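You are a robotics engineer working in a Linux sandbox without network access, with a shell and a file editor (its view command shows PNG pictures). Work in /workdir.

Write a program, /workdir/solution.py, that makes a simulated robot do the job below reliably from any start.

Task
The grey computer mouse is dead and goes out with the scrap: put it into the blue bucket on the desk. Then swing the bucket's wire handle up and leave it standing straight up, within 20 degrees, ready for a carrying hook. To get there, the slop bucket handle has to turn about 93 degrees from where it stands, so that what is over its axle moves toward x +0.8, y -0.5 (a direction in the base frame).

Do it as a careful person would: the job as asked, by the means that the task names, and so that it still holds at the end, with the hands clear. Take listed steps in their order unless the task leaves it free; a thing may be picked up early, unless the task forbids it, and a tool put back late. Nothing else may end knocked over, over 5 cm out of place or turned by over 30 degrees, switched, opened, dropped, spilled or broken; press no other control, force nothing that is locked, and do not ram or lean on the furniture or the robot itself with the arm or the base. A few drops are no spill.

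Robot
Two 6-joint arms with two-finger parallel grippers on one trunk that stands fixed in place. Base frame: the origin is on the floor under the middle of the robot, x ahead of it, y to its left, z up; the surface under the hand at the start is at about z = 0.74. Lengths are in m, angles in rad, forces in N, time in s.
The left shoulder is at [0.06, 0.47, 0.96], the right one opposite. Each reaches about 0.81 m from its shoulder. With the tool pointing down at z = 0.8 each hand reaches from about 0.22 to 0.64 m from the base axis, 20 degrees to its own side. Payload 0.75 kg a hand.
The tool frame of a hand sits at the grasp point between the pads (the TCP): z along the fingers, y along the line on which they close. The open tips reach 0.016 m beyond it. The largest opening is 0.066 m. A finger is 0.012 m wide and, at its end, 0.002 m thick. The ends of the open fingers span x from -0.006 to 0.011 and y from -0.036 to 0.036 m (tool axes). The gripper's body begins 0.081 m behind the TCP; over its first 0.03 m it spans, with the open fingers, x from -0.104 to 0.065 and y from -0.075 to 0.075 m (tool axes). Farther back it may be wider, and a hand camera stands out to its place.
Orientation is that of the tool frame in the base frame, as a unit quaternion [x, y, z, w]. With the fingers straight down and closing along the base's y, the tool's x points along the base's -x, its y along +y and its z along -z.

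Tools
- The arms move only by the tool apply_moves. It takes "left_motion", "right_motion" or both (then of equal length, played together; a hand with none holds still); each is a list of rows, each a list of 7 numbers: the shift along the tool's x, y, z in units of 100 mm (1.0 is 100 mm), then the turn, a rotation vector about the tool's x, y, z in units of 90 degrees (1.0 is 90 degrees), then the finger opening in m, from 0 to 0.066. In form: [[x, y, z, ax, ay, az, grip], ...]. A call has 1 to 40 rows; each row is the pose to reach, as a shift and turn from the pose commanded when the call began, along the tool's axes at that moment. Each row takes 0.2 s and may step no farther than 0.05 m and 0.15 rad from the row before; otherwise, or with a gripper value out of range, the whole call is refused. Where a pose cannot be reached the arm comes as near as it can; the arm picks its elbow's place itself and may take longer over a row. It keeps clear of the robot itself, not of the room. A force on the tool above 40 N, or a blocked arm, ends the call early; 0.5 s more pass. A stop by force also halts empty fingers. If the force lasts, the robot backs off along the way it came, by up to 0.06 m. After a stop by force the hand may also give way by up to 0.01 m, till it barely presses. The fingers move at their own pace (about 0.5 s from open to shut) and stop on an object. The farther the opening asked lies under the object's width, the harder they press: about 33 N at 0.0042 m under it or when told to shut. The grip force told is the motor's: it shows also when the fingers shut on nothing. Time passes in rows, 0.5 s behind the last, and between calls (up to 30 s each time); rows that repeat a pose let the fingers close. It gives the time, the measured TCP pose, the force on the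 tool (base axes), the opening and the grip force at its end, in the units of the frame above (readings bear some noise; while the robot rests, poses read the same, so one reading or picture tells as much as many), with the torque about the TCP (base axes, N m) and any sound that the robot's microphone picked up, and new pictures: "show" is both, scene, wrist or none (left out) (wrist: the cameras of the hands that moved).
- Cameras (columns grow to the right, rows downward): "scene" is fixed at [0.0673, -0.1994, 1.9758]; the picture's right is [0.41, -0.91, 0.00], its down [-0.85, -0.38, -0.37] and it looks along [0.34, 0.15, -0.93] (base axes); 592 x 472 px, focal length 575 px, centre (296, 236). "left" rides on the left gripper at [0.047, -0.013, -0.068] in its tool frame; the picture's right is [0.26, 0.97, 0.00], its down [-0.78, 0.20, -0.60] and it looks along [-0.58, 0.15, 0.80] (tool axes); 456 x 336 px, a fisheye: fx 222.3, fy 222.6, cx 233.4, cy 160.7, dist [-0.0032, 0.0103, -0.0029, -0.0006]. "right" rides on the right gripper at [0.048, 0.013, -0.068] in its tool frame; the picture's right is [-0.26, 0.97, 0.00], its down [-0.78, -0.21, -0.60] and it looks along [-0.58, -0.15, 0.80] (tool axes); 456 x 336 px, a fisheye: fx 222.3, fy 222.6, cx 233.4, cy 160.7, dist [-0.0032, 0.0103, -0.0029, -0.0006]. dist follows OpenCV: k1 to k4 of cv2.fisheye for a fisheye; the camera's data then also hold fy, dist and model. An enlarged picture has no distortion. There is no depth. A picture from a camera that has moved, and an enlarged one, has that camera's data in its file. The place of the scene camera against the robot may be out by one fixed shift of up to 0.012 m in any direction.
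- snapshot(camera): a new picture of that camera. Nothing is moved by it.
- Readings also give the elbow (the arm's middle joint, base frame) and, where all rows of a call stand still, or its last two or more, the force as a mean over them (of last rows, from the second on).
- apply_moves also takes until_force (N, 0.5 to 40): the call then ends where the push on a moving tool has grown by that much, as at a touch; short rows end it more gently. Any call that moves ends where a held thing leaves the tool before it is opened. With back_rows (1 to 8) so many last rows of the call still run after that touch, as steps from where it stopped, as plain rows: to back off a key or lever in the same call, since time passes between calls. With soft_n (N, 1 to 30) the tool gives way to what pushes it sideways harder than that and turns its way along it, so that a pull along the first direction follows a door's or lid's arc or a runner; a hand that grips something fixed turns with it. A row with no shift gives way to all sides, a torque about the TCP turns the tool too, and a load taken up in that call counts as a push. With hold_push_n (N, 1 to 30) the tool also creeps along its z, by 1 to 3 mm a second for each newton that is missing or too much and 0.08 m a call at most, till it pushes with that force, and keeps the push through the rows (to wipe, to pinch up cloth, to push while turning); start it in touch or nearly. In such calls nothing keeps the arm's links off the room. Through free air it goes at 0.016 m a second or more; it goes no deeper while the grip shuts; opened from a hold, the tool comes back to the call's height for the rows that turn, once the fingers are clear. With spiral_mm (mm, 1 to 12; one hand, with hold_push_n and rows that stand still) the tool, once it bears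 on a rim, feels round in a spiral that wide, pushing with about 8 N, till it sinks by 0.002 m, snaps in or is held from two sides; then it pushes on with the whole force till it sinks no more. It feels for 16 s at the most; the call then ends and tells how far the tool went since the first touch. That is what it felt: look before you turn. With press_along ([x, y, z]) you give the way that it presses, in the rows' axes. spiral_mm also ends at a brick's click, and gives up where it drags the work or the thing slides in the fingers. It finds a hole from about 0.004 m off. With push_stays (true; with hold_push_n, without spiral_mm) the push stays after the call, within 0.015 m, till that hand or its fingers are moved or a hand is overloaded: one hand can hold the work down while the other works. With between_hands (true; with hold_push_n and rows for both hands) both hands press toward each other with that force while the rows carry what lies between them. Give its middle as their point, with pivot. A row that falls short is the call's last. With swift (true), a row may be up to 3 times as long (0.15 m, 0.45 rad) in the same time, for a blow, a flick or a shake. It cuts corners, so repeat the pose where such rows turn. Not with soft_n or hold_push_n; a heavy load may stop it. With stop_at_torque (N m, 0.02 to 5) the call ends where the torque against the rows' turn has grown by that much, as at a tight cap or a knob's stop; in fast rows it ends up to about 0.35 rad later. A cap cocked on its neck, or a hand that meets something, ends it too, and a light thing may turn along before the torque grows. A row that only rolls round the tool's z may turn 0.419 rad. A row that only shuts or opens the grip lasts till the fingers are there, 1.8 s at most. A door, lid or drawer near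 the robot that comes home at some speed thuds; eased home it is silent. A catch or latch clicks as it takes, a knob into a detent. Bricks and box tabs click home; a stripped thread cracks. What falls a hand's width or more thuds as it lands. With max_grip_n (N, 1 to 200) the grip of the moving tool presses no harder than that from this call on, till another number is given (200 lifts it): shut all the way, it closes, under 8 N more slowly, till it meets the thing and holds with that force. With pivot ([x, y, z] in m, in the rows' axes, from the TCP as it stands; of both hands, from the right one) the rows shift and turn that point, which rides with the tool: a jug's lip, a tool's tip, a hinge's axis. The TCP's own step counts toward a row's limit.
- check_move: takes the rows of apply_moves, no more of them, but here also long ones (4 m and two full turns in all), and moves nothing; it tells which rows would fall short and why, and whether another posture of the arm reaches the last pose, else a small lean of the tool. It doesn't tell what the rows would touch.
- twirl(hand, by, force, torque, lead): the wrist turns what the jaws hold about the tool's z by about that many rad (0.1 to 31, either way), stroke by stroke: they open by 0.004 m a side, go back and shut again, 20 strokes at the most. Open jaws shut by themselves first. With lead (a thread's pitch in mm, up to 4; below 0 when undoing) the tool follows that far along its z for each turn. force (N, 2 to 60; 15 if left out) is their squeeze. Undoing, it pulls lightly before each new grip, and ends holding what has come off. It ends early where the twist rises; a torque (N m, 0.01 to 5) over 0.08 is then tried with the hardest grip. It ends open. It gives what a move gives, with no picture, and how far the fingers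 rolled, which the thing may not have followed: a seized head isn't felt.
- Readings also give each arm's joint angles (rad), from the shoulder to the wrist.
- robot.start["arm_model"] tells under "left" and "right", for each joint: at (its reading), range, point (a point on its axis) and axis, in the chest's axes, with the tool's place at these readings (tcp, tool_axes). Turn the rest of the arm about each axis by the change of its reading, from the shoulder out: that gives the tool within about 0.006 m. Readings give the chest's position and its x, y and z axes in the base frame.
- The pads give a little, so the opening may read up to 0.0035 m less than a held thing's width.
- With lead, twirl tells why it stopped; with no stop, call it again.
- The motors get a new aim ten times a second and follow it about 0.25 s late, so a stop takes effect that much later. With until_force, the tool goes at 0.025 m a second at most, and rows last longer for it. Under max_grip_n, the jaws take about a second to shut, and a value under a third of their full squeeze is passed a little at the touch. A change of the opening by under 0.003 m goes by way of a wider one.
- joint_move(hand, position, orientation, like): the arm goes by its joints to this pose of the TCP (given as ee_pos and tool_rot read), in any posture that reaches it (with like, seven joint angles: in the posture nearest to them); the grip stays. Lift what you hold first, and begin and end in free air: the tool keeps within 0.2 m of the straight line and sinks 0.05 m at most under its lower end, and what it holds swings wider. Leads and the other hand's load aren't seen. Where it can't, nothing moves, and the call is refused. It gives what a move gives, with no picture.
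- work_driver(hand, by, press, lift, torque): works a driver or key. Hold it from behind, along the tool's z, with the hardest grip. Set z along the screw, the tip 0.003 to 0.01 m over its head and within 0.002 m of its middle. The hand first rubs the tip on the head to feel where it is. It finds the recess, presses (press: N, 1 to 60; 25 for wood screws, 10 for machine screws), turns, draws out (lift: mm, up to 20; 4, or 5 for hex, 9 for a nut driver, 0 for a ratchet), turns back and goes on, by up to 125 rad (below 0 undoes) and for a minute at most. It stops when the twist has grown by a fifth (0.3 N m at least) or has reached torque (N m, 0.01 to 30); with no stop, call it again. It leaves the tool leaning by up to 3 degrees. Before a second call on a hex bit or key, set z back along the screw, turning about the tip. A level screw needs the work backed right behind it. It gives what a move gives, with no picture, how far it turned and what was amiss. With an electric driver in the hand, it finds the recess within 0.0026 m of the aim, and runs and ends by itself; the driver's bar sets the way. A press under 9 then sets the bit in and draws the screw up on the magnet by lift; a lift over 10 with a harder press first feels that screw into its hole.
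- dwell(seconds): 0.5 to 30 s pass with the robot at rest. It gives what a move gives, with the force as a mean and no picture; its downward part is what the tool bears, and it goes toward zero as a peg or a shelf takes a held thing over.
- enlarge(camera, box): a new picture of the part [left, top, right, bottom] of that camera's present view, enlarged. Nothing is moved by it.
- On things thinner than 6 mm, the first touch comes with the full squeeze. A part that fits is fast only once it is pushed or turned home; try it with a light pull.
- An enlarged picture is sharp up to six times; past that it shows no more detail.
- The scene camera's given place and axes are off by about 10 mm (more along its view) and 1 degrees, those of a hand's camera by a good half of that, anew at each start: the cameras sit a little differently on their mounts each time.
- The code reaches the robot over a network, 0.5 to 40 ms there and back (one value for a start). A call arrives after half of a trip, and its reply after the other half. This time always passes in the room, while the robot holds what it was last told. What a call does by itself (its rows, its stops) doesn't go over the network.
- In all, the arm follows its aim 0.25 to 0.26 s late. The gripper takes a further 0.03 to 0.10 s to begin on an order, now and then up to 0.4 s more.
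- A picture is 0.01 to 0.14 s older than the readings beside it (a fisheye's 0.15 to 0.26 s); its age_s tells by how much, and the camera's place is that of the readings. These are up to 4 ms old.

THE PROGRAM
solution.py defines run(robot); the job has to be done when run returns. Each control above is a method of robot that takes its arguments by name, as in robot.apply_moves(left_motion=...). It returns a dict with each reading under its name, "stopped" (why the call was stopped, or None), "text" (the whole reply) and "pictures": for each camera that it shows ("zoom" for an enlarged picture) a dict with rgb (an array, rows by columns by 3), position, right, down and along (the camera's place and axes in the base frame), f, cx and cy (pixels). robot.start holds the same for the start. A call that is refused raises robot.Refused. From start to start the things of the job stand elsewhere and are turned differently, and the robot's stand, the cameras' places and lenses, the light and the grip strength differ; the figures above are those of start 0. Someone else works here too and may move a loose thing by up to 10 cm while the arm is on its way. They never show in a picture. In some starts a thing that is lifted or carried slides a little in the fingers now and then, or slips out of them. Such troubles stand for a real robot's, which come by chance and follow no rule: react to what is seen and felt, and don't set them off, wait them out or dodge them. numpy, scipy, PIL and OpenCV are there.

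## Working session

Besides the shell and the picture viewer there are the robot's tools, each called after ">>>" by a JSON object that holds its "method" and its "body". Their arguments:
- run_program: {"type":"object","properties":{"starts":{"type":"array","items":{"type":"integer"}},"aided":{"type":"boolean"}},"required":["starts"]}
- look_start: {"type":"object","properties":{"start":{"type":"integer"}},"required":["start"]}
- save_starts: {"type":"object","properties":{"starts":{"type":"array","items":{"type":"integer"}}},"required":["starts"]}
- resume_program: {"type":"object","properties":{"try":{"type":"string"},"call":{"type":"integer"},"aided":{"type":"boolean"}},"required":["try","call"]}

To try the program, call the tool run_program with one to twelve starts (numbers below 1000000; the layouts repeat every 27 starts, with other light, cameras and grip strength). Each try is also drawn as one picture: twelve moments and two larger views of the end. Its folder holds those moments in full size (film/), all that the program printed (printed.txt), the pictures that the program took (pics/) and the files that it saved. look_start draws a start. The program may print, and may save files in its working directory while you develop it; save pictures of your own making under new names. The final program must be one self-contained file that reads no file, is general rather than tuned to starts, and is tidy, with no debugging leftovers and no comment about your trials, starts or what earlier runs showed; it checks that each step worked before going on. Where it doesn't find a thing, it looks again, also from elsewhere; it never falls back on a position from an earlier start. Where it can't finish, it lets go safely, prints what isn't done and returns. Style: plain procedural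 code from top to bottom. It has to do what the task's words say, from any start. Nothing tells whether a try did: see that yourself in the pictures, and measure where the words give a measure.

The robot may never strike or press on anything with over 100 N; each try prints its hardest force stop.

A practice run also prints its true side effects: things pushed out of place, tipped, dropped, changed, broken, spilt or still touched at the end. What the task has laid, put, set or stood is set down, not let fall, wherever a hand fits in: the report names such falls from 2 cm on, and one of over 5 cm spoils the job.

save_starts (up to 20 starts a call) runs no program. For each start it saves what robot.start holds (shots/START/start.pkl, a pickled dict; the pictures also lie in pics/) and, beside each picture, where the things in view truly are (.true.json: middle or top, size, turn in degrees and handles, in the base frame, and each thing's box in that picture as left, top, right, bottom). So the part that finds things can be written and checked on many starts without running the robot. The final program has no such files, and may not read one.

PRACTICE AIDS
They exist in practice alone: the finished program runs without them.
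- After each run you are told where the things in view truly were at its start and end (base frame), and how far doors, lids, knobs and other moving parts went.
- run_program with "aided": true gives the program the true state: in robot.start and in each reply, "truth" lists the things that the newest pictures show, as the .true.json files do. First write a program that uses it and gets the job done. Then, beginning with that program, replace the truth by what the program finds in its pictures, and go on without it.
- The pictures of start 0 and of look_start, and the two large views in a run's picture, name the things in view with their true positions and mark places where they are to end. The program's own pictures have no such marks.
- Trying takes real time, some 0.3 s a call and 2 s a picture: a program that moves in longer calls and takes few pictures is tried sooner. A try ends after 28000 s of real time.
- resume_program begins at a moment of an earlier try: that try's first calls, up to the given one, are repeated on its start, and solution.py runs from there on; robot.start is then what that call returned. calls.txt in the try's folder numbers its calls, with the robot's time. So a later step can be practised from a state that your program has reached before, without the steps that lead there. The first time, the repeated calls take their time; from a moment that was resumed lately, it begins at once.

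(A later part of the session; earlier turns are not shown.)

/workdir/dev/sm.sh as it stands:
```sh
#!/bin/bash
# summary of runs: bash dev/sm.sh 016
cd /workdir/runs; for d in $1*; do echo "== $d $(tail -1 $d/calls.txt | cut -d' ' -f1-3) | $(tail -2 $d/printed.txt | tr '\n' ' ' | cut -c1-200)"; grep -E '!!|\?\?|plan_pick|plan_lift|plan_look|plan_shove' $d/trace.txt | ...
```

>>> {"method": "run_program", "body": {"starts": [54,55,56,57,58,59,60,61,63,64,65,66], "aided": true}}

```text
start 54: the program ran to its end; ended at 207 s after 141 calls; force stops 0; side effects: none; picture: runs/024_start54/film.png
truly, at the start (base frame, m): grey mouse middle [0.488, -0.402, 0.762], turned -118.0 degrees; slop bucket middle [0.457, 0.096, 0.872], turned -122.0 degrees; slop bucket handle middle [0.344, 0.166, 0.978], turned to 93.0 degrees (shut 93.0, open -93.0); grey headphones middle [0.52, -0.685, 1.121], turned -90.0 degrees; computer music button middle [0.376, 0.469, 0.788], slid to -0.0 (shut 0.0, open 0.003); computer backup button middle [0.376, 0.511, 0.788], slid to -0.0 (shut 0.0, open 0.003); computer write button middle [0.376, 0.553, 0.788], slid to -0.0 (shut 0.0, open 0.003); computer power button middle [0.376, 0.595, 0.788], slid to -0.0 (shut 0.0, open 0.003); white memory card middle [0.29, 0.41, 0.759], turned -90.0 degrees; green memory card middle [0.27, 0.41, 0.759], turned -90.0 degrees; black memory card middle [0.25, 0.41, 0.759], turned -90.0 degrees; red memory card middle [0.23, 0.41, 0.759], turned -90.0 degrees; blue memory card middle [0.21, 0.41, 0.759], turned -90.0 degrees; computer middle [0.45, 0.51, 0.785], turned -90.0 degrees; memory card rack middle [0.25, 0.41, 0.747], turned -90.0 degrees
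truly, at the end (base frame, m): grey mouse middle [0.491, 0.09, 0.763], turned 90.0 degrees; slop bucket middle [0.46, 0.094, 0.872], turned -122.0 degrees; slop bucket handle middle [0.464, 0.092, 1.118], turned to -1.6 degrees (shut 93.0, open -93.0); grey headphones middle [0.52, -0.685, 1.121], turned -90.0 degrees; computer music button middle [0.376, 0.469, 0.788], slid to -0.0 (shut 0.0, open 0.003); mouse mat middle [0.421, -0.3, 0.741], turned 180.0 degrees; red memory card middle [0.23, 0.41, 0.759], turned -90.0 degrees; blue memory card middle [0.21, 0.41, 0.759], turned -90.0 degrees; black memory card middle [0.25, 0.41, 0.759], turned -90.0 degrees; microphone middle [0.396, -0.72, 1.338], turned to 0.0 degrees (shut 0.0, open 80.0); green memory card middle [0.27, 0.41, 0.759], turned -90.0 degrees; white memory card middle [0.29, 0.41, 0.759], turned -90.0 degrees; memory card rack middle [0.25, 0.41, 0.747], turned -90.0 degrees; computer middle [0.45, 0.51, 0.785], turned -90.0 degrees
truly, parts that move: slop bucket handle turns from 93 (shut) to -93 (open) degrees: 93 at the start, -1.6 to 93 on the way, -1.6 at the end; computer music button slides from 0 (shut) to 3 (open) mm: -0 at the start, -0 to -0 on the way, -0 at the end; computer backup button slides from 0 (shut) to 3 (open) mm: -0 at the start, -0 to -0 on the way, -0 at the end; computer write button slides from 0 (shut) to 3 (open) mm: -0 at the start, -0 to -0 on the way, -0 at the end; computer power button slides from 0 (shut) to 3 (open) mm: -0 at the start, -0 to -0 on the way, -0 at the end; curved monitor power switch turns from 0 (shut) to 24 (open) degrees: 24 at the start, 24 to 24 on the way, 24 at the end; microphone turns from 0 (shut) to 80 (open) degrees: 0 at the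 start, 0 to 0 on the way, 0 at the end
The mouse lies in the bucket and the handle stands upright.

start 55: the program ran to its end; ended at 184 s after 123 calls; force stops 0; side effects: none; picture: runs/024_start55/film.png
truly, at the start (base frame, m): grey mouse middle [0.548, -0.402, 0.762], turned -118.0 degrees; slop bucket middle [0.477, 0.128, 0.872], turned 16.0 degrees; slop bucket handle middle [0.515, 0.001, 0.978], turned to 93.0 degrees (shut 93.0, open -93.0); grey headphones middle [0.52, -0.685, 1.121], turned -90.0 degrees; computer music button middle [0.376, 0.469, 0.788], slid to -0.0 (shut 0.0, open 0.003); computer backup button middle [0.376, 0.511, 0.788], slid to -0.0 (shut 0.0, open 0.003); computer write button middle [0.376, 0.553, 0.788], slid to -0.0 (shut 0.0, open 0.003); computer power button middle [0.376, 0.595, 0.788], slid to -0.0 (shut 0.0, open 0.003); white memory card middle [0.29, 0.41, 0.759], turned -90.0 degrees; green memory card middle [0.27, 0.41, 0.759], turned -90.0 degrees; black memory card middle [0.25, 0.41, 0.759], turned -90.0 degrees; red memory card middle [0.23, 0.41, 0.759], turned -90.0 degrees; computer middle [0.45, 0.51, 0.785], turned -90.0 degrees; blue memory card middle [0.21, 0.41, 0.759], turned -90.0 degrees; memory card rack middle [0.25, 0.41, 0.747], turned -90.0 degrees
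truly, at the end (base frame, m): grey mouse middle [0.503, 0.129, 0.763], turned 92.0 degrees; slop bucket middle [0.478, 0.127, 0.872], turned 17.0 degrees; slop bucket handle middle [0.478, 0.127, 1.118], turned to 0.0 degrees (shut 93.0, open -93.0); grey headphones middle [0.52, -0.685, 1.121], turned -90.0 degrees; computer write button middle [0.376, 0.553, 0.788], slid to -0.0 (shut 0.0, open 0.003); computer power button middle [0.376, 0.595, 0.788], slid to -0.0 (shut 0.0, open 0.003); computer backup button middle [0.376, 0.511, 0.788], slid to -0.0 (shut 0.0, open 0.003); computer music button middle [0.376, 0.469, 0.788], slid to -0.0 (shut 0.0, open 0.003); blue memory card middle [0.21, 0.41, 0.759], turned -90.0 degrees; red memory card middle [0.23, 0.41, 0.759], turned -90.0 degrees; black memory card middle [0.25, 0.41, 0.759], turned -90.0 degrees; green memory card middle [0.27, 0.41, 0.759], turned -90.0 degrees; white memory card middle [0.29, 0.41, 0.759], turned -90.0 degrees; memory card rack middle [0.25, 0.41, 0.747], turned -90.0 degrees; mouse mat middle [0.481, -0.3, 0.741], turned 180.0 degrees; computer middle [0.45, 0.51, 0.785], turned -90.0 degrees
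truly, parts that move: slop bucket handle turns from 93 (shut) to -93 (open) degrees: 93 at the start, 0 to 93 on the way, 0 at the end; computer music button slides from 0 (shut) to 3 (open) mm: -0 at the start, -0 to -0 on the way, -0 at the end; computer backup button slides from 0 (shut) to 3 (open) mm: -0 at the start, -0 to -0 on the way, -0 at the end; computer write button slides from 0 (shut) to 3 (open) mm: -0 at the start, -0 to -0 on the way, -0 at the end; computer power button slides from 0 (shut) to 3 (open) mm: -0 at the start, -0 to -0 on the way, -0 at the end; curved monitor power switch turns from 0 (shut) to 24 (open) degrees: 24 at the start, 24 to 24 on the way, 24 at the end
The mouse lies in the bucket and the handle stands upright.

start 56: the program ran to its end; ended at 183 s after 125 calls; force stops 0; side effects: none; picture: runs/024_start56/film.png
truly, at the start (base frame, m): grey mouse middle [0.542, -0.302, 0.762], turned -118.0 degrees; slop bucket middle [0.46, 0.124, 0.872], turned -166.0 degrees; slop bucket handle middle [0.429, 0.253, 0.978], turned to 93.0 degrees (shut 93.0, open -93.0); grey headphones middle [0.52, -0.585, 1.121], turned -90.0 degrees; computer music button middle [0.376, 0.569, 0.788], slid to -0.0 (shut 0.0, open 0.003); white memory card middle [0.29, 0.51, 0.759], turned -90.0 degrees; inkjet scanner output flap middle [0.573, -0.402, 1.446], turned to -0.0 degrees (shut 0.0, open 62.0); black memory card middle [0.25, 0.51, 0.759], turned -90.0 degrees; red memory card middle [0.23, 0.51, 0.759], turned -90.0 degrees; blue memory card middle [0.21, 0.51, 0.759], turned -90.0 degrees; memory card rack middle [0.25, 0.51, 0.747], turned -90.0 degrees; computer write button middle [0.376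, 0.653, 0.788], slid to -0.0 (shut 0.0, open 0.003); computer middle [0.45, 0.61, 0.785], turned -90.0 degrees
truly, at the end (base frame, m): grey mouse middle [0.498, 0.112, 0.763], turned 85.0 degrees; slop bucket middle [0.461, 0.121, 0.872], turned -166.0 degrees; slop bucket handle middle [0.46, 0.125, 1.118], turned to 1.8 degrees (shut 93.0, open -93.0); grey headphones middle [0.52, -0.585, 1.121], turned -90.0 degrees; red memory card middle [0.23, 0.51, 0.759], turned -90.0 degrees; blue memory card middle [0.21, 0.51, 0.759], turned -90.0 degrees; black memory card middle [0.25, 0.51, 0.759], turned -90.0 degrees; green memory card middle [0.27, 0.51, 0.759], turned -90.0 degrees; white memory card middle [0.29, 0.51, 0.759], turned -90.0 degrees; memory card rack middle [0.25, 0.51, 0.747], turned -90.0 degrees; computer middle [0.45, 0.61, 0.785], turned -90.0 degrees
truly, parts that move: slop bucket handle turns from 93 (shut) to -93 (open) degrees: 93 at the start, 1.8 to 93 on the way, 1.8 at the end; computer music button slides from 0 (shut) to 3 (open) mm: -0 at the start, -0 to -0 on the way, -0 at the end; inkjet scanner output flap turns from 0 (shut) to 62 (open) degrees: -0 at the start, -0 to -0 on the way, -0 at the end; computer write button slides from 0 (shut) to 3 (open) mm: -0 at the start, -0 to -0 on the way, -0 at the end; microphone turns from 0 (shut) to 80 (open) degrees: 0 at the start, 0 to 0 on the way, 0 at the end
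The mouse lies in the bucket and the handle stands upright.

start 57: the program ran to its end; ended at 185 s after 123 calls; force stops 0; side effects: none; picture: runs/024_start57/film.png
truly, at the start (base frame, m): grey mouse middle [0.54, -0.302, 0.762], turned -118.0 degrees; slop bucket middle [0.465, 0.178, 0.872], turned 154.0 degrees; slop bucket handle middle [0.522, 0.298, 0.978], turned to 93.0 degrees (shut 93.0, open -93.0); grey headphones middle [0.52, -0.585, 1.121], turned -90.0 degrees; computer music button middle [0.376, 0.569, 0.788], slid to -0.0 (shut 0.0, open 0.003); inkjet scanner output flap middle [0.573, -0.402, 1.446], turned to -0.0 degrees (shut 0.0, open 62.0); computer backup button middle [0.376, 0.611, 0.788], slid to -0.0 (shut 0.0, open 0.003); red memory card middle [0.23, 0.51, 0.759], turned -90.0 degrees; blue memory card middle [0.21, 0.51, 0.759], turned -90.0 degrees; memory card rack middle [0.25, 0.51, 0.747], turned -90.0 degrees; computer middle [0.45, 0.61, 0.785], turned -90.0 degrees
truly, at the end (base frame, m): grey mouse middle [0.486, 0.182, 0.763], turned 84.0 degrees; slop bucket middle [0.465, 0.177, 0.872], turned 155.0 degrees; slop bucket handle middle [0.467, 0.182, 1.118], turned to 2.4 degrees (shut 93.0, open -93.0); grey headphones middle [0.52, -0.585, 1.121], turned -90.0 degrees; memory card rack middle [0.25, 0.51, 0.747], turned -90.0 degrees; computer middle [0.45, 0.61, 0.785], turned -90.0 degrees
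truly, parts that move: slop bucket handle turns from 93 (shut) to -93 (open) degrees: 93 at the start, 2.4 to 93 on the way, 2.4 at the end; computer music button slides from 0 (shut) to 3 (open) mm: -0 at the start, -0 to -0 on the way, -0 at the end; inkjet scanner output flap turns from 0 (shut) to 62 (open) degrees: -0 at the start, -0 to -0 on the way, -0 at the end; computer backup button slides from 0 (shut) to 3 (open) mm: -0 at the start, -0 to -0 on the way, -0 at the end; channel one pan knob turns from 0 (shut) to 240 (open) degrees: 120 at the start, 120 to 120 on the way, 120 at the end; microphone turns from 0 (shut) to 80 (open) degrees: 0 at the start, 0 to 0 on the way, 0 at the end
The mouse lies in the bucket and the handle stands upright.

start 58: the program ran to its end; ended at 195 s after 134 calls; force stops 0; side effects: none; picture: runs/024_start58/film.png
truly, at the start (base frame, m): grey mouse middle [0.55, -0.302, 0.762], turned -118.0 degrees; slop bucket middle [0.462, 0.189, 0.872], turned -92.0 degrees; slop bucket handle middle [0.329, 0.194, 0.978], turned to 93.0 degrees (shut 93.0, open -93.0); grey headphones middle [0.52, -0.585, 1.121], turned -90.0 degrees; computer music button middle [0.376, 0.569, 0.788], slid to -0.0 (shut 0.0, open 0.003); white memory card middle [0.29, 0.51, 0.759], turned -90.0 degrees; green memory card middle [0.27, 0.51, 0.759], turned -90.0 degrees; computer backup button middle [0.376, 0.611, 0.788], slid to -0.0 (shut 0.0, open 0.003); black memory card middle [0.25, 0.51, 0.759], turned -90.0 degrees; red memory card middle [0.23, 0.51, 0.759], turned -90.0 degrees; blue memory card middle [0.21, 0.51, 0.759], turned -90.0 degrees; memory card rack middle [0.25, 0.51, 0.747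], turned -90.0 degrees; computer write button middle [0.376, 0.653, 0.788], slid to -0.0 (shut 0.0, open 0.003); computer middle [0.45, 0.61, 0.785], turned -90.0 degrees; computer power button middle [0.376, 0.695, 0.788], slid to -0.0 (shut 0.0, open 0.003)
truly, at the end (base frame, m): grey mouse middle [0.495, 0.186, 0.763], turned 104.0 degrees; slop bucket middle [0.463, 0.189, 0.872], turned -92.0 degrees; slop bucket handle middle [0.465, 0.189, 1.118], turned to -0.8 degrees (shut 93.0, open -93.0); grey headphones middle [0.52, -0.585, 1.121], turned -90.0 degrees; microphone middle [0.396, -0.62, 1.338], turned to 0.0 degrees (shut 0.0, open 80.0); blue memory card middle [0.21, 0.51, 0.759], turned -90.0 degrees; red memory card middle [0.23, 0.51, 0.759], turned -90.0 degrees; black memory card middle [0.25, 0.51, 0.759], turned -90.0 degrees; computer music button middle [0.376, 0.569, 0.788], slid to -0.0 (shut 0.0, open 0.003); green memory card middle [0.27, 0.51, 0.759], turned -90.0 degrees; computer backup button middle [0.376, 0.611, 0.788], slid to -0.0 (shut 0.0, open 0.003); white memory card middle [0.29, 0.51, 0.759], turned -90.0 degrees; memory card rack middle [0.25, 0.51, 0.747], turned -90.0 degrees; computer write button middle [0.376, 0.653, 0.788], slid to -0.0 (shut 0.0, open 0.003); computer middle [0.45, 0.61, 0.785], turned -90.0 degrees
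truly, parts that move: slop bucket handle turns from 93 (shut) to -93 (open) degrees: 93 at the start, -0.8 to 93 on the way, -0.8 at the end; computer music button slides from 0 (shut) to 3 (open) mm: -0 at the start, -0 to -0 on the way, -0 at the end; computer backup button slides from 0 (shut) to 3 (open) mm: -0 at the start, -0 to -0 on the way, -0 at the end; computer write button slides from 0 (shut) to 3 (open) mm: -0 at the start, -0 to -0 on the way, -0 at the end; computer power button slides from 0 (shut) to 3 (open) mm: -0 at the start, -0 to -0 on the way, -0 at the end; microphone turns from 0 (shut) to 80 (open) degrees: 0 at the start, 0 to 0 on the way, 0 at the end; curved monitor power switch turns from 0 (shut) to 24 (open) degrees: 24 at the start, 24 to 24 on the way, 24 at the end
The mouse lies in the bucket and the handle stands upright.

start 59: the program ran to its end; ended at 185 s after 127 calls; force stops 0; side effects: none; picture: runs/024_start59/film.png
truly, at the start (base frame, m): grey mouse middle [0.51, -0.324, 0.762], turned -118.0 degrees; slop bucket middle [0.422, 0.085, 0.872], turned 177.0 degrees; slop bucket handle middle [0.428, 0.218, 0.978], turned to 93.0 degrees (shut 93.0, open -93.0); grey headphones middle [0.52, -0.585, 1.121], turned -90.0 degrees; computer music button middle [0.376, 0.569, 0.788], slid to -0.0 (shut 0.0, open 0.003); red memory card middle [0.23, 0.51, 0.759], turned -90.0 degrees; blue memory card middle [0.21, 0.51, 0.759], turned -90.0 degrees; memory card rack middle [0.25, 0.51, 0.747], turned -90.0 degrees; computer middle [0.45, 0.61, 0.785], turned -90.0 degrees
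truly, at the end (base frame, m): grey mouse middle [0.444, 0.077, 0.763], turned 92.0 degrees; slop bucket middle [0.422, 0.084, 0.872], turned 178.0 degrees; slop bucket handle middle [0.422, 0.088, 1.118], turned to 1.7 degrees (shut 93.0, open -93.0); grey headphones middle [0.52, -0.585, 1.121], turned -90.0 degrees; microphone middle [0.396, -0.62, 1.338], turned to 0.0 degrees (shut 0.0, open 80.0); mouse mat middle [0.443, -0.222, 0.741], turned 180.0 degrees
truly, parts that move: slop bucket handle turns from 93 (shut) to -93 (open) degrees: 93 at the start, 1.7 to 93 on the way, 1.7 at the end; computer music button slides from 0 (shut) to 3 (open) mm: -0 at the start, -0 to -0 on the way, -0 at the end; channel one pan knob turns from 0 (shut) to 240 (open) degrees: 120 at the start, 120 to 120 on the way, 120 at the end; microphone turns from 0 (shut) to 80 (open) degrees: 0 at the start, 0 to 0 on the way, 0 at the end
The mouse lies in the bucket and the handle stands upright.

start 60: the program ran to its end; ended at 353 s after 233 calls; force stops 0; side effects: none; picture: runs/024_start60/film.png
truly, at the start (base frame, m): grey mouse middle [0.556, -0.352, 0.762], turned -118.0 degrees; slop bucket middle [0.468, 0.095, 0.872], turned 30.0 degrees; slop bucket handle middle [0.535, -0.02, 0.978], turned to 93.0 degrees (shut 93.0, open -93.0); grey headphones middle [0.52, -0.635, 1.121], turned -90.0 degrees; computer music button middle [0.376, 0.519, 0.788], slid to -0.0 (shut 0.0, open 0.003); computer backup button middle [0.376, 0.561, 0.788], slid to -0.0 (shut 0.0, open 0.003); computer write button middle [0.376, 0.603, 0.788], slid to -0.0 (shut 0.0, open 0.003); blue memory card middle [0.21, 0.46, 0.759], turned -90.0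 degrees; memory card rack middle [0.25, 0.46, 0.747], turned -90.0 degrees; computer power button middle [0.376, 0.645, 0.788], slid to -0.0 (shut 0.0, open 0.003); computer middle [0.45, 0.56, 0.785], turned -90.0 degrees
truly, at the end (base frame, m): grey mouse middle [0.503, 0.09, 0.763], turned 88.0 degrees; slop bucket middle [0.468, 0.095, 0.872], turned 31.0 degrees; slop bucket handle middle [0.469, 0.093, 1.118], turned to 1.0 degrees (shut 93.0, open -93.0); grey headphones middle [0.52, -0.635, 1.121], turned -90.0 degrees; computer backup button middle [0.376, 0.561, 0.788], slid to -0.0 (shut 0.0, open 0.003); computer music button middle [0.376, 0.519, 0.788], slid to -0.0 (shut 0.0, open 0.003); computer write button middle [0.376, 0.603, 0.788], slid to -0.0 (shut 0.0, open 0.003); computer power button middle [0.376, 0.645, 0.788], slid to -0.0 (shut 0.0, open 0.003); memory card rack middle [0.25, 0.46, 0.747], turned -90.0 degrees; computer middle [0.45, 0.56, 0.785], turned -90.0 degrees
truly, parts that move: slop bucket handle turns from 93 (shut) to -93 (open) degrees: 93 at the start, 1 to 93 on the way, 1 at the end; computer music button slides from 0 (shut) to 3 (open) mm: -0 at the start, -0 to -0 on the way, -0 at the end; computer backup button slides from 0 (shut) to 3 (open) mm: -0 at the start, -0 to -0 on the way, -0 at the end; computer write button slides from 0 (shut) to 3 (open) mm: -0 at the start, -0 to -0 on the way, -0 at the end; computer power button slides from 0 (shut) to 3 (open) mm: -0 at the start, -0 to -0 on the way, -0 at the end; curved monitor power switch turns from 0 (shut) to 24 (open) degrees: 24 at the start, 24 to 24 on the way, 24 at the end; channel one pan knob turns from 0 (shut) to 240 (open) degrees: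 120 at the start, 120 to 120 on the way, 120 at the end; channel one mute key slides from 0 (shut) to 3 (open) mm: -0 at the start, -0 to -0 on the way, -0 at the end
The mouse lies in the bucket and the handle stands upright.

start 61: the program ran to its end; ended at 184 s after 126 calls; force stops 1, the hardest at 40 N; side effects: none; picture: runs/024_start61/film.png
truly, at the start (base frame, m): grey mouse middle [0.541, -0.352, 0.762], turned -118.0 degrees; slop bucket middle [0.435, 0.165, 0.872], turned 112.0 degrees; slop bucket handle middle [0.558, 0.215, 0.978], turned to 93.0 degrees (shut 93.0, open -93.0); grey headphones middle [0.52, -0.635, 1.121], turned -90.0 degrees; computer music button middle [0.376, 0.519, 0.788], slid to -0.0 (shut 0.0, open 0.003); computer backup button middle [0.376, 0.561, 0.788], slid to -0.0 (shut 0.0, open 0.003); computer write button middle [0.376, 0.603, 0.788], slid to -0.0 (shut 0.0, open 0.003); blue memory card middle [0.21, 0.46, 0.759], turned -90.0 degrees; memory card rack middle [0.25, 0.46, 0.747], turned -90.0 degrees; computer middle [0.45, 0.56, 0.785], turned -90.0 degrees
truly, at the end (base frame, m): grey mouse middle [0.468, 0.167, 0.763], turned 103.0 degrees; slop bucket middle [0.434, 0.162, 0.872], turned 111.0 degrees; slop bucket handle middle [0.434, 0.162, 1.118], turned to -0.1 degrees (shut 93.0, open -93.0); grey headphones middle [0.52, -0.635, 1.121], turned -90.0 degrees; blue memory card middle [0.21, 0.46, 0.759], turned -90.0 degrees; red memory card middle [0.23, 0.46, 0.759], turned -90.0 degrees; black memory card middle [0.25, 0.46, 0.759], turned -90.0 degrees; green memory card middle [0.27, 0.46, 0.759], turned -90.0 degrees; white memory card middle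 [0.29, 0.46, 0.759], turned -90.0 degrees; memory card rack middle [0.25, 0.46, 0.747], turned -90.0 degrees; computer middle [0.45, 0.56, 0.785], turned -90.0 degrees; mouse mat middle [0.474, -0.25, 0.741], turned -180.0 degrees
truly, parts that move: slop bucket handle turns from 93 (shut) to -93 (open) degrees: 93 at the start, -0.1 to 93 on the way, -0.1 at the end; computer music button slides from 0 (shut) to 3 (open) mm: -0 at the start, -0 to -0 on the way, -0 at the end; computer backup button slides from 0 (shut) to 3 (open) mm: -0 at the start, -0 to -0 on the way, -0 at the end; computer write button slides from 0 (shut) to 3 (open) mm: -0 at the start, -0 to -0 on the way, -0 at the end; microphone turns from 0 (shut) to 80 (open) degrees: 0 at the start, 0 to 0 on the way, 0 at the end; curved monitor power switch turns from 0 (shut) to 24 (open) degrees: 24 at the start, 24 to 24 on the way, 24 at the end
The mouse lies in the bucket and the handle stands upright.

start 63: the program ran to its end; ended at 210 s after 138 calls; force stops 0; side effects: none; picture: runs/024_start63/film.png
truly, at the start (base frame, m): grey mouse middle [0.51, -0.33, 0.762], turned -118.0 degrees; slop bucket middle [0.433, 0.125, 0.872], turned -18.0 degrees; slop bucket handle middle [0.392, -0.001, 0.978], turned to 93.0 degrees (shut 93.0, open -93.0); grey headphones middle [0.52, -0.585, 1.121], turned -90.0 degrees; computer music button middle [0.376, 0.569, 0.788], slid to -0.0 (shut 0.0, open 0.003); inkjet scanner output flap middle [0.573, -0.402, 1.446], turned to -0.0 degrees (shut 0.0, open 62.0); white memory card middle [0.29, 0.51, 0.759], turned -90.0 degrees; green memory card middle [0.27, 0.51, 0.759], turned -90.0 degrees; black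 memory card middle [0.25, 0.51, 0.759], turned -90.0 degrees; red memory card middle [0.23, 0.51, 0.759], turned -90.0 degrees; blue memory card middle [0.21, 0.51, 0.759], turned -90.0 degrees; memory card rack middle [0.25, 0.51, 0.747], turned -90.0 degrees; computer middle [0.45, 0.61, 0.785], turned -90.0 degrees
truly, at the end (base frame, m): grey mouse middle [0.457, 0.131, 0.763], turned 95.0 degrees; slop bucket middle [0.434, 0.125, 0.872], turned -18.0 degrees; slop bucket handle middle [0.433, 0.121, 1.118], turned to 1.8 degrees (shut 93.0, open -93.0); grey headphones middle [0.52, -0.585, 1.121], turned -90.0 degrees; blue memory card middle [0.21, 0.51, 0.759], turned -90.0 degrees; red memory card middle [0.23, 0.51, 0.759], turned -90.0 degrees; black memory card middle [0.25, 0.51, 0.759], turned -90.0 degrees; green memory card middle [0.27, 0.51, 0.759], turned -90.0 degrees; white memory card middle [0.29, 0.51, 0.759], turned -90.0 degrees; memory card rack middle [0.25, 0.51, 0.747], turned -90.0 degrees; computer middle [0.45, 0.61, 0.785], turned -90.0 degrees; mouse mat middle [0.443, -0.228, 0.741], turned 180.0 degrees
truly, parts that move: slop bucket handle turns from 93 (shut) to -93 (open) degrees: 93 at the start, 1.8 to 93 on the way, 1.8 at the end; computer music button slides from 0 (shut) to 3 (open) mm: -0 at the start, -0 to -0 on the way, -0 at the end; inkjet scanner output flap turns from 0 (shut) to 62 (open) degrees: -0 at the start, -0 to -0 on the way, -0 at the end; microphone turns from 0 (shut) to 80 (open) degrees: 0 at the start, 0 to 0 on the way, 0 at the end
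The mouse lies in the bucket and the handle stands upright.

start 64: the program ran to its end; ended at 219 s after 150 calls; force stops 0; side effects: none; picture: runs/024_start64/film.png
truly, at the start (base frame, m): grey mouse middle [0.51, -0.111, 0.762], turned -118.0 degrees; slop bucket middle [0.444, 0.285, 0.872], turned -180.0 degrees; slop bucket handle middle [0.443, 0.418, 0.978], turned to 93.0 degrees (shut 93.0, open -93.0); grey headphones middle [0.52, -0.585, 1.121], turned -90.0 degrees; inkjet scanner output flap middle [0.573, -0.402, 1.446], turned to -0.0 degrees (shut 0.0, open 62.0)
truly, at the end (base frame, m): grey mouse middle [0.463, 0.262, 0.763], turned 62.0 degrees; slop bucket middle [0.444, 0.284, 0.872], turned -180.0 degrees; slop bucket handle middle [0.444, 0.288, 1.118], turned to 1.6 degrees (shut 93.0, open -93.0); grey headphones middle [0.52, -0.585, 1.121], turned -90.0 degrees; blue memory card middle [0.21, 0.51, 0.759], turned -90.0 degrees; red memory card middle [0.23, 0.51, 0.759], turned -90.0 degrees; computer music button middle [0.376, 0.569, 0.788], slid to -0.0 (shut 0.0, open 0.003); computer backup button middle [0.376, 0.611, 0.788], slid to -0.0 (shut 0.0, open 0.003); memory card rack middle [0.25, 0.51, 0.747], turned -90.0 degrees; computer write button middle [0.376, 0.653, 0.788], slid to -0.0 (shut 0.0, open 0.003); computer power button middle [0.376, 0.695, 0.788], slid to -0.0 (shut 0.0, open 0.003); computer middle [0.45, 0.61, 0.785], turned -90.0 degrees
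truly, parts that move: slop bucket handle turns from 93 (shut) to -93 (open) degrees: 93 at the start, 1.6 to 93 on the way, 1.6 at the end; inkjet scanner output flap turns from 0 (shut) to 62 (open) degrees: -0 at the start, -0 to -0 on the way, -0 at the end; computer backup button slides from 0 (shut) to 3 (open) mm: -0 at the start, -0 to -0 on the way, -0 at the end; computer write button slides from 0 (shut) to 3 (open) mm: -0 at the start, -0 to -0 on the way, -0 at the end; computer power button slides from 0 (shut) to 3 (open) mm: -0 at the start, -0 to -0 on the way, -0 at the end; computer music button slides from 0 (shut) to 3 (open) mm: -0 at the start, -0 to -0 on the way, -0 at the end; microphone turns from 0 (shut) to 80 (open) degrees: 0 at the start, 0 to 0 on the way, 0 at the end
The mouse lies in the bucket and the handle stands upright.

start 65: the program ran to its end; ended at 301 s after 205 calls; force stops 0; side effects: none; picture: runs/024_start65/film.png
truly, at the start (base frame, m): grey mouse middle [0.547, -0.402, 0.762], turned -118.0 degrees; slop bucket middle [0.463, 0.089, 0.872], turned -67.0 degrees; slop bucket handle middle [0.341, 0.038, 0.978], turned to 93.0 degrees (shut 93.0, open -93.0); grey headphones middle [0.52, -0.685, 1.121], turned -90.0 degrees; computer music button middle [0.376, 0.469, 0.788], slid to -0.0 (shut 0.0, open 0.003); computer backup button middle [0.376, 0.511, 0.788], slid to -0.0 (shut 0.0, open 0.003); computer write button middle [0.376, 0.553, 0.788], slid to -0.0 (shut 0.0, open 0.003); white memory card middle [0.29, 0.41, 0.759], turned -90.0 degrees; green memory card middle [0.27, 0.41, 0.759], turned -90.0 degrees; black memory card middle [0.25, 0.41, 0.759], turned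 -90.0 degrees; red memory card middle [0.23, 0.41, 0.759], turned -90.0 degrees; blue memory card middle [0.21, 0.41, 0.759], turned -90.0 degrees; computer middle [0.45, 0.51, 0.785], turned -90.0 degrees; memory card rack middle [0.25, 0.41, 0.747], turned -90.0 degrees
truly, at the end (base frame, m): grey mouse middle [0.478, 0.075, 0.763], turned 70.0 degrees; slop bucket middle [0.463, 0.089, 0.872], turned -67.0 degrees; slop bucket handle middle [0.457, 0.086, 1.118], turned to 2.8 degrees (shut 93.0, open -93.0); grey headphones middle [0.52, -0.685, 1.121], turned -90.0 degrees; computer write button middle [0.376, 0.553, 0.788], slid to -0.0 (shut 0.0, open 0.003); computer power button middle [0.376, 0.595, 0.788], slid to -0.0 (shut 0.0, open 0.003); computer backup button middle [0.376, 0.511, 0.788], slid to -0.0 (shut 0.0, open 0.003); computer music button middle [0.376, 0.469, 0.788], slid to -0.0 (shut 0.0, open 0.003); blue memory card middle [0.21, 0.41, 0.759], turned -90.0 degrees; red memory card middle [0.23, 0.41, 0.759], turned -90.0 degrees; black memory card middle [0.25, 0.41, 0.759], turned -90.0 degrees; green memory card middle [0.27, 0.41, 0.759], turned -90.0 degrees; white memory card middle [0.29, 0.41, 0.759], turned -90.0 degrees; microphone middle [0.396, -0.72, 1.338], turned to 0.0 degrees (shut 0.0, open 80.0); memory card rack middle [0.25, 0.41, 0.747], turned -90.0 degrees; mouse mat middle [0.48, -0.3, 0.741], turned 180.0 degrees
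truly, parts that move: slop bucket handle turns from 93 (shut) to -93 (open) degrees: 93 at the start, 2.8 to 93 on the way, 2.8 at the end; computer music button slides from 0 (shut) to 3 (open) mm: -0 at the start, -0 to -0 on the way, -0 at the end; computer backup button slides from 0 (shut) to 3 (open) mm: -0 at the start, -0 to -0 on the way, -0 at the end; computer write button slides from 0 (shut) to 3 (open) mm: -0 at the start, -0 to -0 on the way, -0 at the end; computer power button slides from 0 (shut) to 3 (open) mm: -0 at the start, -0 to -0 on the way, -0 at the end; microphone turns from 0 (shut) to 80 (open) degrees: 0 at the start, 0 to 0 on the way, 0 at the end; curved monitor power switch turns from 0 (shut) to 24 (open) degrees: 24 at the start, 24 to 24 on the way, 24 at the end
The mouse lies in the bucket and the handle stands upright.

start 66: the program ran to its end; ended at 133 s after 97 calls; force stops 0; side effects: none; picture: runs/024_start66/film.png
truly, at the start (base frame, m): grey mouse middle [0.46, 0.032, 0.762], turned -118.0 degrees; slop bucket middle [0.413, 0.466, 0.872], turned -174.0 degrees; slop bucket handle middle [0.398, 0.598, 0.978], turned to 93.0 degrees (shut 93.0, open -93.0); grey headphones middle [0.47, -0.435, 1.121], turned -90.0 degrees; channel one fader middle [0.442, -0.605, 0.802], slid to -0.0 (shut 0.0, open 0.055); channel one pan knob middle [0.53, -0.605, 0.822], turned to 120.0 degrees (shut 0.0, open 240.0); channel two pan knob middle [0.53, -0.635, 0.822], turned to 120.0 degrees (shut 0.0, open 240.0); channel one send knob middle [0.572, -0.605, 0.83], turned to -0.0 degrees (shut 0.0, open 240.0); channel three pan knob middle [0.53, -0.665, 0.822], turned to 120.0 degrees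 (shut 0.0, open 240.0); channel two send knob middle [0.572, -0.635, 0.83], turned to -0.0 degrees (shut 0.0, open 240.0); channel four pan knob middle [0.53, -0.695, 0.822], turned to 120.0 degrees (shut 0.0, open 240.0); channel three send knob middle [0.572, -0.665, 0.83], turned to -0.0 degrees (shut 0.0, open 240.0); channel one bass knob middle [0.614, -0.605, 0.838], turned to 120.0 degrees (shut 0.0, open 240.0); channel two bass knob middle [0.614, -0.635, 0.838], turned to 120.0 degrees (shut 0.0, open 240.0); channel four send knob middle [0.572, -0.695, 0.83], turned to -0.0 degrees (shut 0.0, open 240.0); channel three bass knob middle [0.614, -0.665, 0.838], turned to 120.0 degrees (shut 0.0, open 240.0)
truly, at the end (base frame, m): grey mouse middle [0.416, 0.466, 0.763], turned -67.0 degrees; slop bucket middle [0.413, 0.466, 0.872], turned -173.0 degrees; slop bucket handle middle [0.413, 0.466, 1.118], turned to -0.1 degrees (shut 93.0, open -93.0); grey headphones middle [0.47, -0.435, 1.121], turned -90.0 degrees; channel one fader middle [0.442, -0.605, 0.802], slid to -0.0 (shut 0.0, open 0.055); channel two fader middle [0.442, -0.635, 0.802], slid to -0.0 (shut 0.0, open 0.055); channel three fader middle [0.458, -0.665, 0.805], slid to 0.017 (shut 0.0, open 0.055); channel one pan knob middle [0.53, -0.605, 0.822], turned to 120.0 degrees (shut 0.0, open 240.0); computer music button middle [0.326, 0.719, 0.788], slid to -0.0 (shut 0.0, open 0.003); channel two pan knob middle [0.53, -0.635, 0.822], turned to 120.0 degrees (shut 0.0, open 240.0); channel four fader middle [0.478, -0.695, 0.809], slid to 0.0374 (shut 0.0, open 0.055); memory card rack middle [0.2, 0.66, 0.747], turned -90.0 degrees; channel five fader middle [0.455, -0.725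, 0.805], slid to 0.0137 (shut 0.0, open 0.055); channel three pan knob middle [0.53, -0.665, 0.822], turned to 120.0 degrees (shut 0.0, open 240.0); computer backup button middle [0.326, 0.761, 0.788], slid to -0.0 (shut 0.0, open 0.003); channel one send knob middle [0.572, -0.605, 0.83], turned to -0.0 degrees (shut 0.0, open 240.0)
truly, parts that move: slop bucket handle turns from 93 (shut) to -93 (open) degrees: 93 at the start, -0.1 to 93 on the way, -0.1 at the end; channel one fader slides from 0 (shut) to 55 (open) mm: -0 at the start, -0 to -0 on the way, -0 at the end; channel one pan knob turns from 0 (shut) to 240 (open) degrees: 120 at the start, 120 to 120 on the way, 120 at the end; channel two pan knob turns from 0 (shut) to 240 (open) degrees: 120 at the start, 120 to 120 on the way, 120 at the end; channel one send knob turns from 0 (shut) to 240 (open) degrees: -0 at the start, -0 to -0 on the way, -0 at the end; channel three pan knob turns from 0 (shut) to 240 (open) degrees: 120 at the start, 120 to 120 on the way, 120 at the end; channel two send knob turns from 0 (shut) to 240 (open) degrees: -0 at the start, -0 to -0 on the way, -0 at the end; channel four pan knob turns from 0 (shut) to 240 (open) degrees: 120 at the start, 120 to 120 on the way, 120 at the end
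The mouse lies in the bucket and the handle stands upright.
```

```bash
cd /workdir; cp -r dev/parts dev/parts_v4; bash dev/sm.sh 024 | grep -vE 'plan_pick.*room 0.0[0-9]|plan_lift 0' 
```

```text
== 024_start54 141 207.2 s | The mouse lies in the bucket and the handle stands upright. 
 s36 left bucket ?? MISS [0.28, 0.28, 0.28, 0.05, 'n44/117'] [0.457 0.1 2.598] err [0. 0.004 0.015] 0.1s
== 024_start55 123 183.7 s | The mouse lies in the bucket and the handle stands upright. 
== 024_start56 125 183.1 s | The mouse lies in the bucket and the handle stands upright. 
== 024_start57 123 184.7 s | The mouse lies in the bucket and the handle stands upright. 
== 024_start58 134 194.7 s | The mouse lies in the bucket and the handle stands upright. 
 s29 left bucket ?? MISS [0.29, 0.29, 0.29, 0.06, 'n38/117'] [ 0.47 0.181 -3.19 ] err [ 0.008 -0.008 -0.013] 0.2s
 s49 left bucket ?? MISS [0.19, 0.19, 'n29/117'] [ 0.463 0.19 -3.209] err [ 0. 0.001 -0.032] 0.1s
 s51 left bucket ?? MISS [0.2, 0.2, 'n29/117'] [ 0.462 0.192 -3.19 ] err [-0.001 0.003 -0.013] 0.1s
 s53 left bucket ?? MISS [0.21, 0.21, 'n28/117'] [ 0.466 0.193 -3.187] err [ 0.003 0.004 -0.011] 0.1s
== 024_start59 127 185.4 s | The mouse lies in the bucket and the handle stands upright. 
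== 024_start60 233 352.9 s | The mouse lies in the bucket and the handle stands upright. 
#29 41.1 move_mouse>pick>glide r 5 [ 0.573 -0.367 0.799] F [-1 0 0] w 0.0 !! stopped in row 5 (right hand): the held thing left the tool
 ?? glide failed right
#53 80.2 move_mouse>set_down>travel>follow r 34 [ 0.522 -0.359 0.83 ] F [5 4 1] w 0.0001 !! stopped in row 12 (right hand): the held thing left the tool
 ?? travel failed right [0.481 0.768 1.491 0.775 1.312 0.851]
 plan_pick right tilt -52 side -0.2 room -0.001 [ 0.274 -0.008] from [ 0.548 -0.347 -1.005]
 plan_shove ('right', array([ 1.58 , 0.071, 0.685, -0.841, -0.511, -0.446]))
#86 134.0 move_mouse>pick>glide r 6 [ 0.507 -0.414 0.799] F [-4 -2 0] w 0.0001 !! stopped in row 6 (right hand): the held thing left the tool
 ?? glide failed right
#109 169.8 move_mouse>pick>glide r 5 [ 0.509 -0.411 0.799] F [-5 -2 0] w 0.0001 !! stopped in row 5 (right hand): the held thing left the tool
 ?? glide failed right
== 024_start61 126 183.7 s | The mouse lies in the bucket and the handle stands upright. 
#32 51.7 move_mouse>set_down>release>fingers r 4 [ 0.381 -0.109 0.764] F [ 1 3 -2] w 0.0546 !! stopped in row 1 (right hand): the force on the tool passed its limit at 40
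== 024_start63 138 209.7 s | The mouse lies in the bucket and the handle stands upright. 
== 024_start64 150 218.9 s | The mouse lies in the bucket and the handle stands upright. 
 s4 scene handle ?? MISS [0.23, 0.13, 'n22/124'] [-0.052] err [0.] 0.1s
 s5 scene handle ?? MISS [0.24, 0.19, 0.14, 0.07, 'n26/124'] [-0.052] err [0.] 0.2s
#28 40.8 move_mouse>pick>glide r 5 [ 0.538 -0.115 0.804] F [-2 -3 1] w 0.0001 !! stopped in row 5 (right hand): the held thing left the tool
 ?? glide failed right
 s15 scene handle ?? MISS [0.26, 0.0, 'n23/124'] [-0.052] err [0.] 0.1s
 s16 scene handle ?? MISS [0.26, 0.16, 0.0, 0.0, 'n23/124'] [-0.052] err [0.] 0.1s
 s18 scene handle ?? MISS [0.26, 0.0, 'n23/124'] [-0.052] err [0.] 0.1s
 s19 scene handle ?? MISS [0.27, 0.26, 0.0, 0.0, 'n25/124'] [-0.052] err [0.] 0.1s
#56 90.5 move_mouse>set_down>travel>follow r 2 [ 0.416 -0.041 0.796] F [ 2 3 -2] w 0.0 !! stopped in row 2 (right hand): the held thing left the tool
 ?? travel failed right [0.712 0.854 1.179 0.572 1.054 1.538]
 s28 scene handle ?? MISS [0.26, 0.0, 'n23/124'] [-0.052] err [0.] 0.1s
 s29 scene handle ?? MISS [0.26, 0.25, 0.0, 0.0, 'n23/124'] [-0.052] err [0.] 0.1s
 s50 scene handle ?? MISS [0.26, 0.0, 'n24/124'] [-0.052] err [0.] 0.1s
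 s51 scene handle ?? MISS [0.26, 0.22, 0.22, 0.0, 'n24/124'] [-0.052] err [0.] 0.2s
== 024_start65 205 300.8 s | The mouse lies in the bucket and the handle stands upright. 
#70 105.5 move_mouse>lay_in_bucket>over_bucket>hoist>follow l 11 [ 0.402 -0.171 0.9 ] F [ 3 -8 2] w 0.0 !! stopped in row 9 (left hand): the held thing left the tool
== 024_start66 97 132.6 s | The mouse lies in the bucket and the handle stands upright. 
```

```bash
cd /workdir && grep -n -B8 -A10 'passed its limit' runs/024_start61/trace.txt | cut -c1-420; cat dev/gr.py; python3 dev/gr.py 24
```

```text
21-   s13 right mouse ok [0.7, 0.69, 0.69, 0.32, 'n159/169'] [ 0.552 -0.362  0.759 -0.535  0.005] err [ 0.011 -0.01  -0.003 -0.046  0.005] 0.4s
22-#28 39.1 move_mouse>pick>fingers  r 4 [ 0.572 -0.378  0.752] F [-10  -4   8] w 0.0501 
23-#29 40.7 move_mouse>pick>glide  r 5 [ 0.566 -0.373  0.775] F [ 13   5 -11] w 0.0501 
24-      dq [ 3  6 -4  4 -1 -8] lead [  0 -44  10   0  -5   3] mm [ 0  2 -2] lev 0.45
25-#30 49.1 move_mouse>set_down>travel>follow  r 39 [ 0.38  -0.111  0.787] F [2 1 4] w 0.0501 
26-      dq [-5  8  1 -6 -5  8] lead [ 1 -2  5 10  0 -2] mm [ 1 -3 -5] lev 0.49
27-#31 51.0 move_mouse>set_down>glide  r 7 [ 0.381 -0.108  0.764] F [-15 -16  22] w 0.0498 
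28-      dq [ -3 -23  -1   0  15  -7] lead [  6  26  -5   4 -19   3] mm [ 2  1 12] lev 0.49
29:#32 51.7 move_mouse>set_down>release>fingers  r 4 [ 0.381 -0.109  0.764] F [ 1  3 -2] w 0.0546 !! stopped in row 1 (right hand): the force on the tool passed its limit at 40 N (the readings are from after the stop); the commanded pose is now the measured one
30-#33 54.0 move_mouse>set_down>back_off><genexpr>>glide  r 9 [ 0.426 -0.143  0.831] F [-2  1 -9] w 0.0657 
31-      dq [ -1 -13  -8  -3   9  11] lead [ -2 -34   2  -1  -5  -6] mm [2 0 8] lev 0.51
32-   s14 right mouse ok [0.63, 0.63, 0.45, 0.27, 'n210/210'] [ 0.395 -0.125  0.761  2.487  0.01 ] err [-0.009  0.005 -0.001  0.009  0.01 ] 0.5s
33-   plan_pick left tilt 40 side -0.7 room 0.032 None from [ 0.395 -0.125  2.487]
34-#36 60.3 move_mouse>park>travel>follow  r 19 [ 0.243 -0.467  1.047] F [10  1  5] w 0.0657 
35-      dq [-32 -10  -3  17  -1 -37] lead [ 29  -4   7 -20  -3  31] mm [ 0 -2  3] lev 0.15
36-#37 64.0 move_mouse>pick>travel>follow  l 15 [0.468 0.371 1.134] F [-6  4 -2] w 0.0659 
37-      dq [-1 -1  3  1 -1  0] lead [-2  4 -9  3 -3 -5] mm [ 0  0 -1] lev 0.35
38-   s15 scene bucket ok [0.64, 0.64, 0.64, 0.64, 'n119/119'] [0.437 0.155 0.382] err [ 0.002 -0.01  -0.002] 0.2s
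39-#40 67.4 move_mouse>pick>travel>follow  l 8 [0.484 0.232 1.117] F [-11  11  -5] w 0.0659 
# each pinch: believed and true pose of tool relative to mouse, width, and how it ended
exec(open('dev/vt.py').read())
np.set_printoptions(precision=1)
for d in sorted(sum((glob.glob('runs/%03d_*'%int(a)) for a in sys.argv[1:]),[])):
    run='%d.%s'%(int(d[5:8]),d.split('start')[1]); L=loadlog(d); S=spots(run)
    for i,(n,name,kw,r,st) in enumerate(L):
        if st.endswith('pick>fingers'):
            h='left' if 'left_motion' in kw else 'right'
            s=[s for s in S.values() if s['n']<n and s['thing']=='mouse'][-1]; w=s['world']; w['state']=s['found'][0][1]
            p,a=chain(inverse(frame(w,'mouse')),frame(w,h)); tip=p+.016*a[:,2]
            ws=[]; end=''
            for n2,nm,kw2,r2,st2 in L[i:]:
                if h+'_grip_width' not in r2: continue
                if 'left the tool' in r2['text'] or r2[h+'_grip_width']<.02:
                    end='SLIP #%d dt %.1f dz %.0f dxy %.0f'%(n2,r2['time_s']-r['time_s'],1000*(r2[h+'_ee_pos'][2]-r[h+'_ee_pos'][2]),1000*np.linalg.norm(np.subtract(r2[h+'_ee_pos'],r[h+'_ee_pos'])[:2])); break
                if r2[h+'_grip_width']>.06: end='ok %.0fs'%(r2['time_s']-r['time_s']); break
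                ws.append(r2[h+'_grip_width']*1000)
            print(run,'#%d'%n,h[0],'tilt %d'%np.degrees(np.arctan2(-a[0,2],-a[2,2])),'tip',tip*1000,'w %.1f..%.1f'%(ws[0],ws[-1]) if ws else '','F %.0f'%r[h+'_gripper_force'],end)
24.54 #28 r tilt -30 tip [40.1  0.5 14.1] w 41.2..41.1 F 33 ok 15s
24.54 #66 l tilt 41 tip [32.5 -0.7 10.4] w 41.7..41.2 F 33 ok 37s
24.55 #30 r tilt -44 tip [36.7 -1.4 17.6] w 41.7..41.7 F 25 ok 17s
24.55 #68 l tilt 38 tip [34.4 -0.8 11.9] w 41.4..41.4 F 24 ok 24s
24.56 #28 r tilt -43 tip [36.3 -0.5 17.2] w 41.0..41.0 F 33 ok 16s
24.56 #67 l tilt 39 tip [33.7 -1.1 11.3] w 41.2..41.2 F 32 ok 24s
24.57 #26 r tilt -43 tip [35.6 -0.1 16.2] w 41.3..41.4 F 33 ok 16s
24.57 #62 l tilt 32 tip [33.   0.2 10.5] w 41.1..41.1 F 33 ok 25s
24.58 #28 r tilt -45 tip [37.6 -1.  18.9] w 41.0..41.3 F 31 ok 14s
24.58 #64 l tilt 39 tip [33.8 -0.5 11.1] w 41.4..41.2 F 30 ok 26s
24.59 #28 r tilt -29 tip [39.9  0.8 15. ] w 41.2..41.2 F 34 ok 17s
24.59 #66 l tilt 39 tip [33.2  0.2  9.5] w 41.5..41.4 F 33 ok 27s
24.60 #28 r tilt -46 tip [34.1 -0.5 18.4] w 41.3..41.3 F 33 SLIP #29 dt 2.1 dz 27 dxy 8
24.60 #51 r tilt -45 tip [35.   0.5 18.5] w 41.3..41.3 F 34 SLIP #53 dt 4.5 dz 57 dxy 59
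24.60 #85 r tilt -29 tip [38.2 -0.3 14.6] w 41.3..41.3 F 33 SLIP #86 dt 2.1 dz 28 dxy 8
24.60 #108 r tilt -32 tip [38.7  0.9 16.5] w 41.6..41.6 F 33 SLIP #109 dt 2.1 dz 27 dxy 9
24.60 #132 r tilt -34 tip [38.7  0.4 16. ] w 41.1..41.1 F 33 ok 15s
24.60 #171 l tilt 38 tip [32.7 -1.6 11.3] w 41.9..41.0 F 33 ok 25s
24.61 #28 r tilt -42 tip [35.4  0.3 19.2] w 50.1..54.6 F 20 ok 15s
24.61 #65 l tilt 39 tip [34.9 -0.5 13.1] w 41.4..41.3 F 20 ok 24s
24.63 #28 r tilt -33 tip [38.5  1.3 15.8] w 41.4..41.0 F 32 ok 16s
24.63 #66 l tilt 41 tip [34.4  0.1 11.6] w 42.3..41.5 F 32 ok 28s
24.64 #27 r tilt -30 tip [40.6 -2.  14. ] w 41.4..41.4 F 30 SLIP #28 dt 2.2 dz 26 dxy 5
24.64 #53 r tilt -28 tip [39.   0.2 13.4] w 41.1..42.4 F 30 SLIP #56 dt 11.6 dz 22 dxy 148
24.64 #92 l tilt 16 tip [36.7  0.4 12.8] w 41.3..41.1 F 30 ok 24s
24.65 #28 r tilt -43 tip [35.6  0.1 17.2] w 41.5..41.5 F 27 ok 17s
24.65 #66 l tilt 39 tip [34.4 -1.1 11.2] w 41.5..41.5 F 27 SLIP #70 dt 5.9 dz 129 dxy 43
24.65 #106 r tilt -13 tip [39.8 -0.1 10.4] w 41.1..41.1 F 27 ok 8s
24.65 #141 l tilt 39 tip [35.1 -0.4 10.8] w 41.5..41.5 F 27 ok 32s
24.66 #33 l tilt -28 tip [37.8  1.9 13.4] w 41.3..41.3 F 33 ok 29s
```

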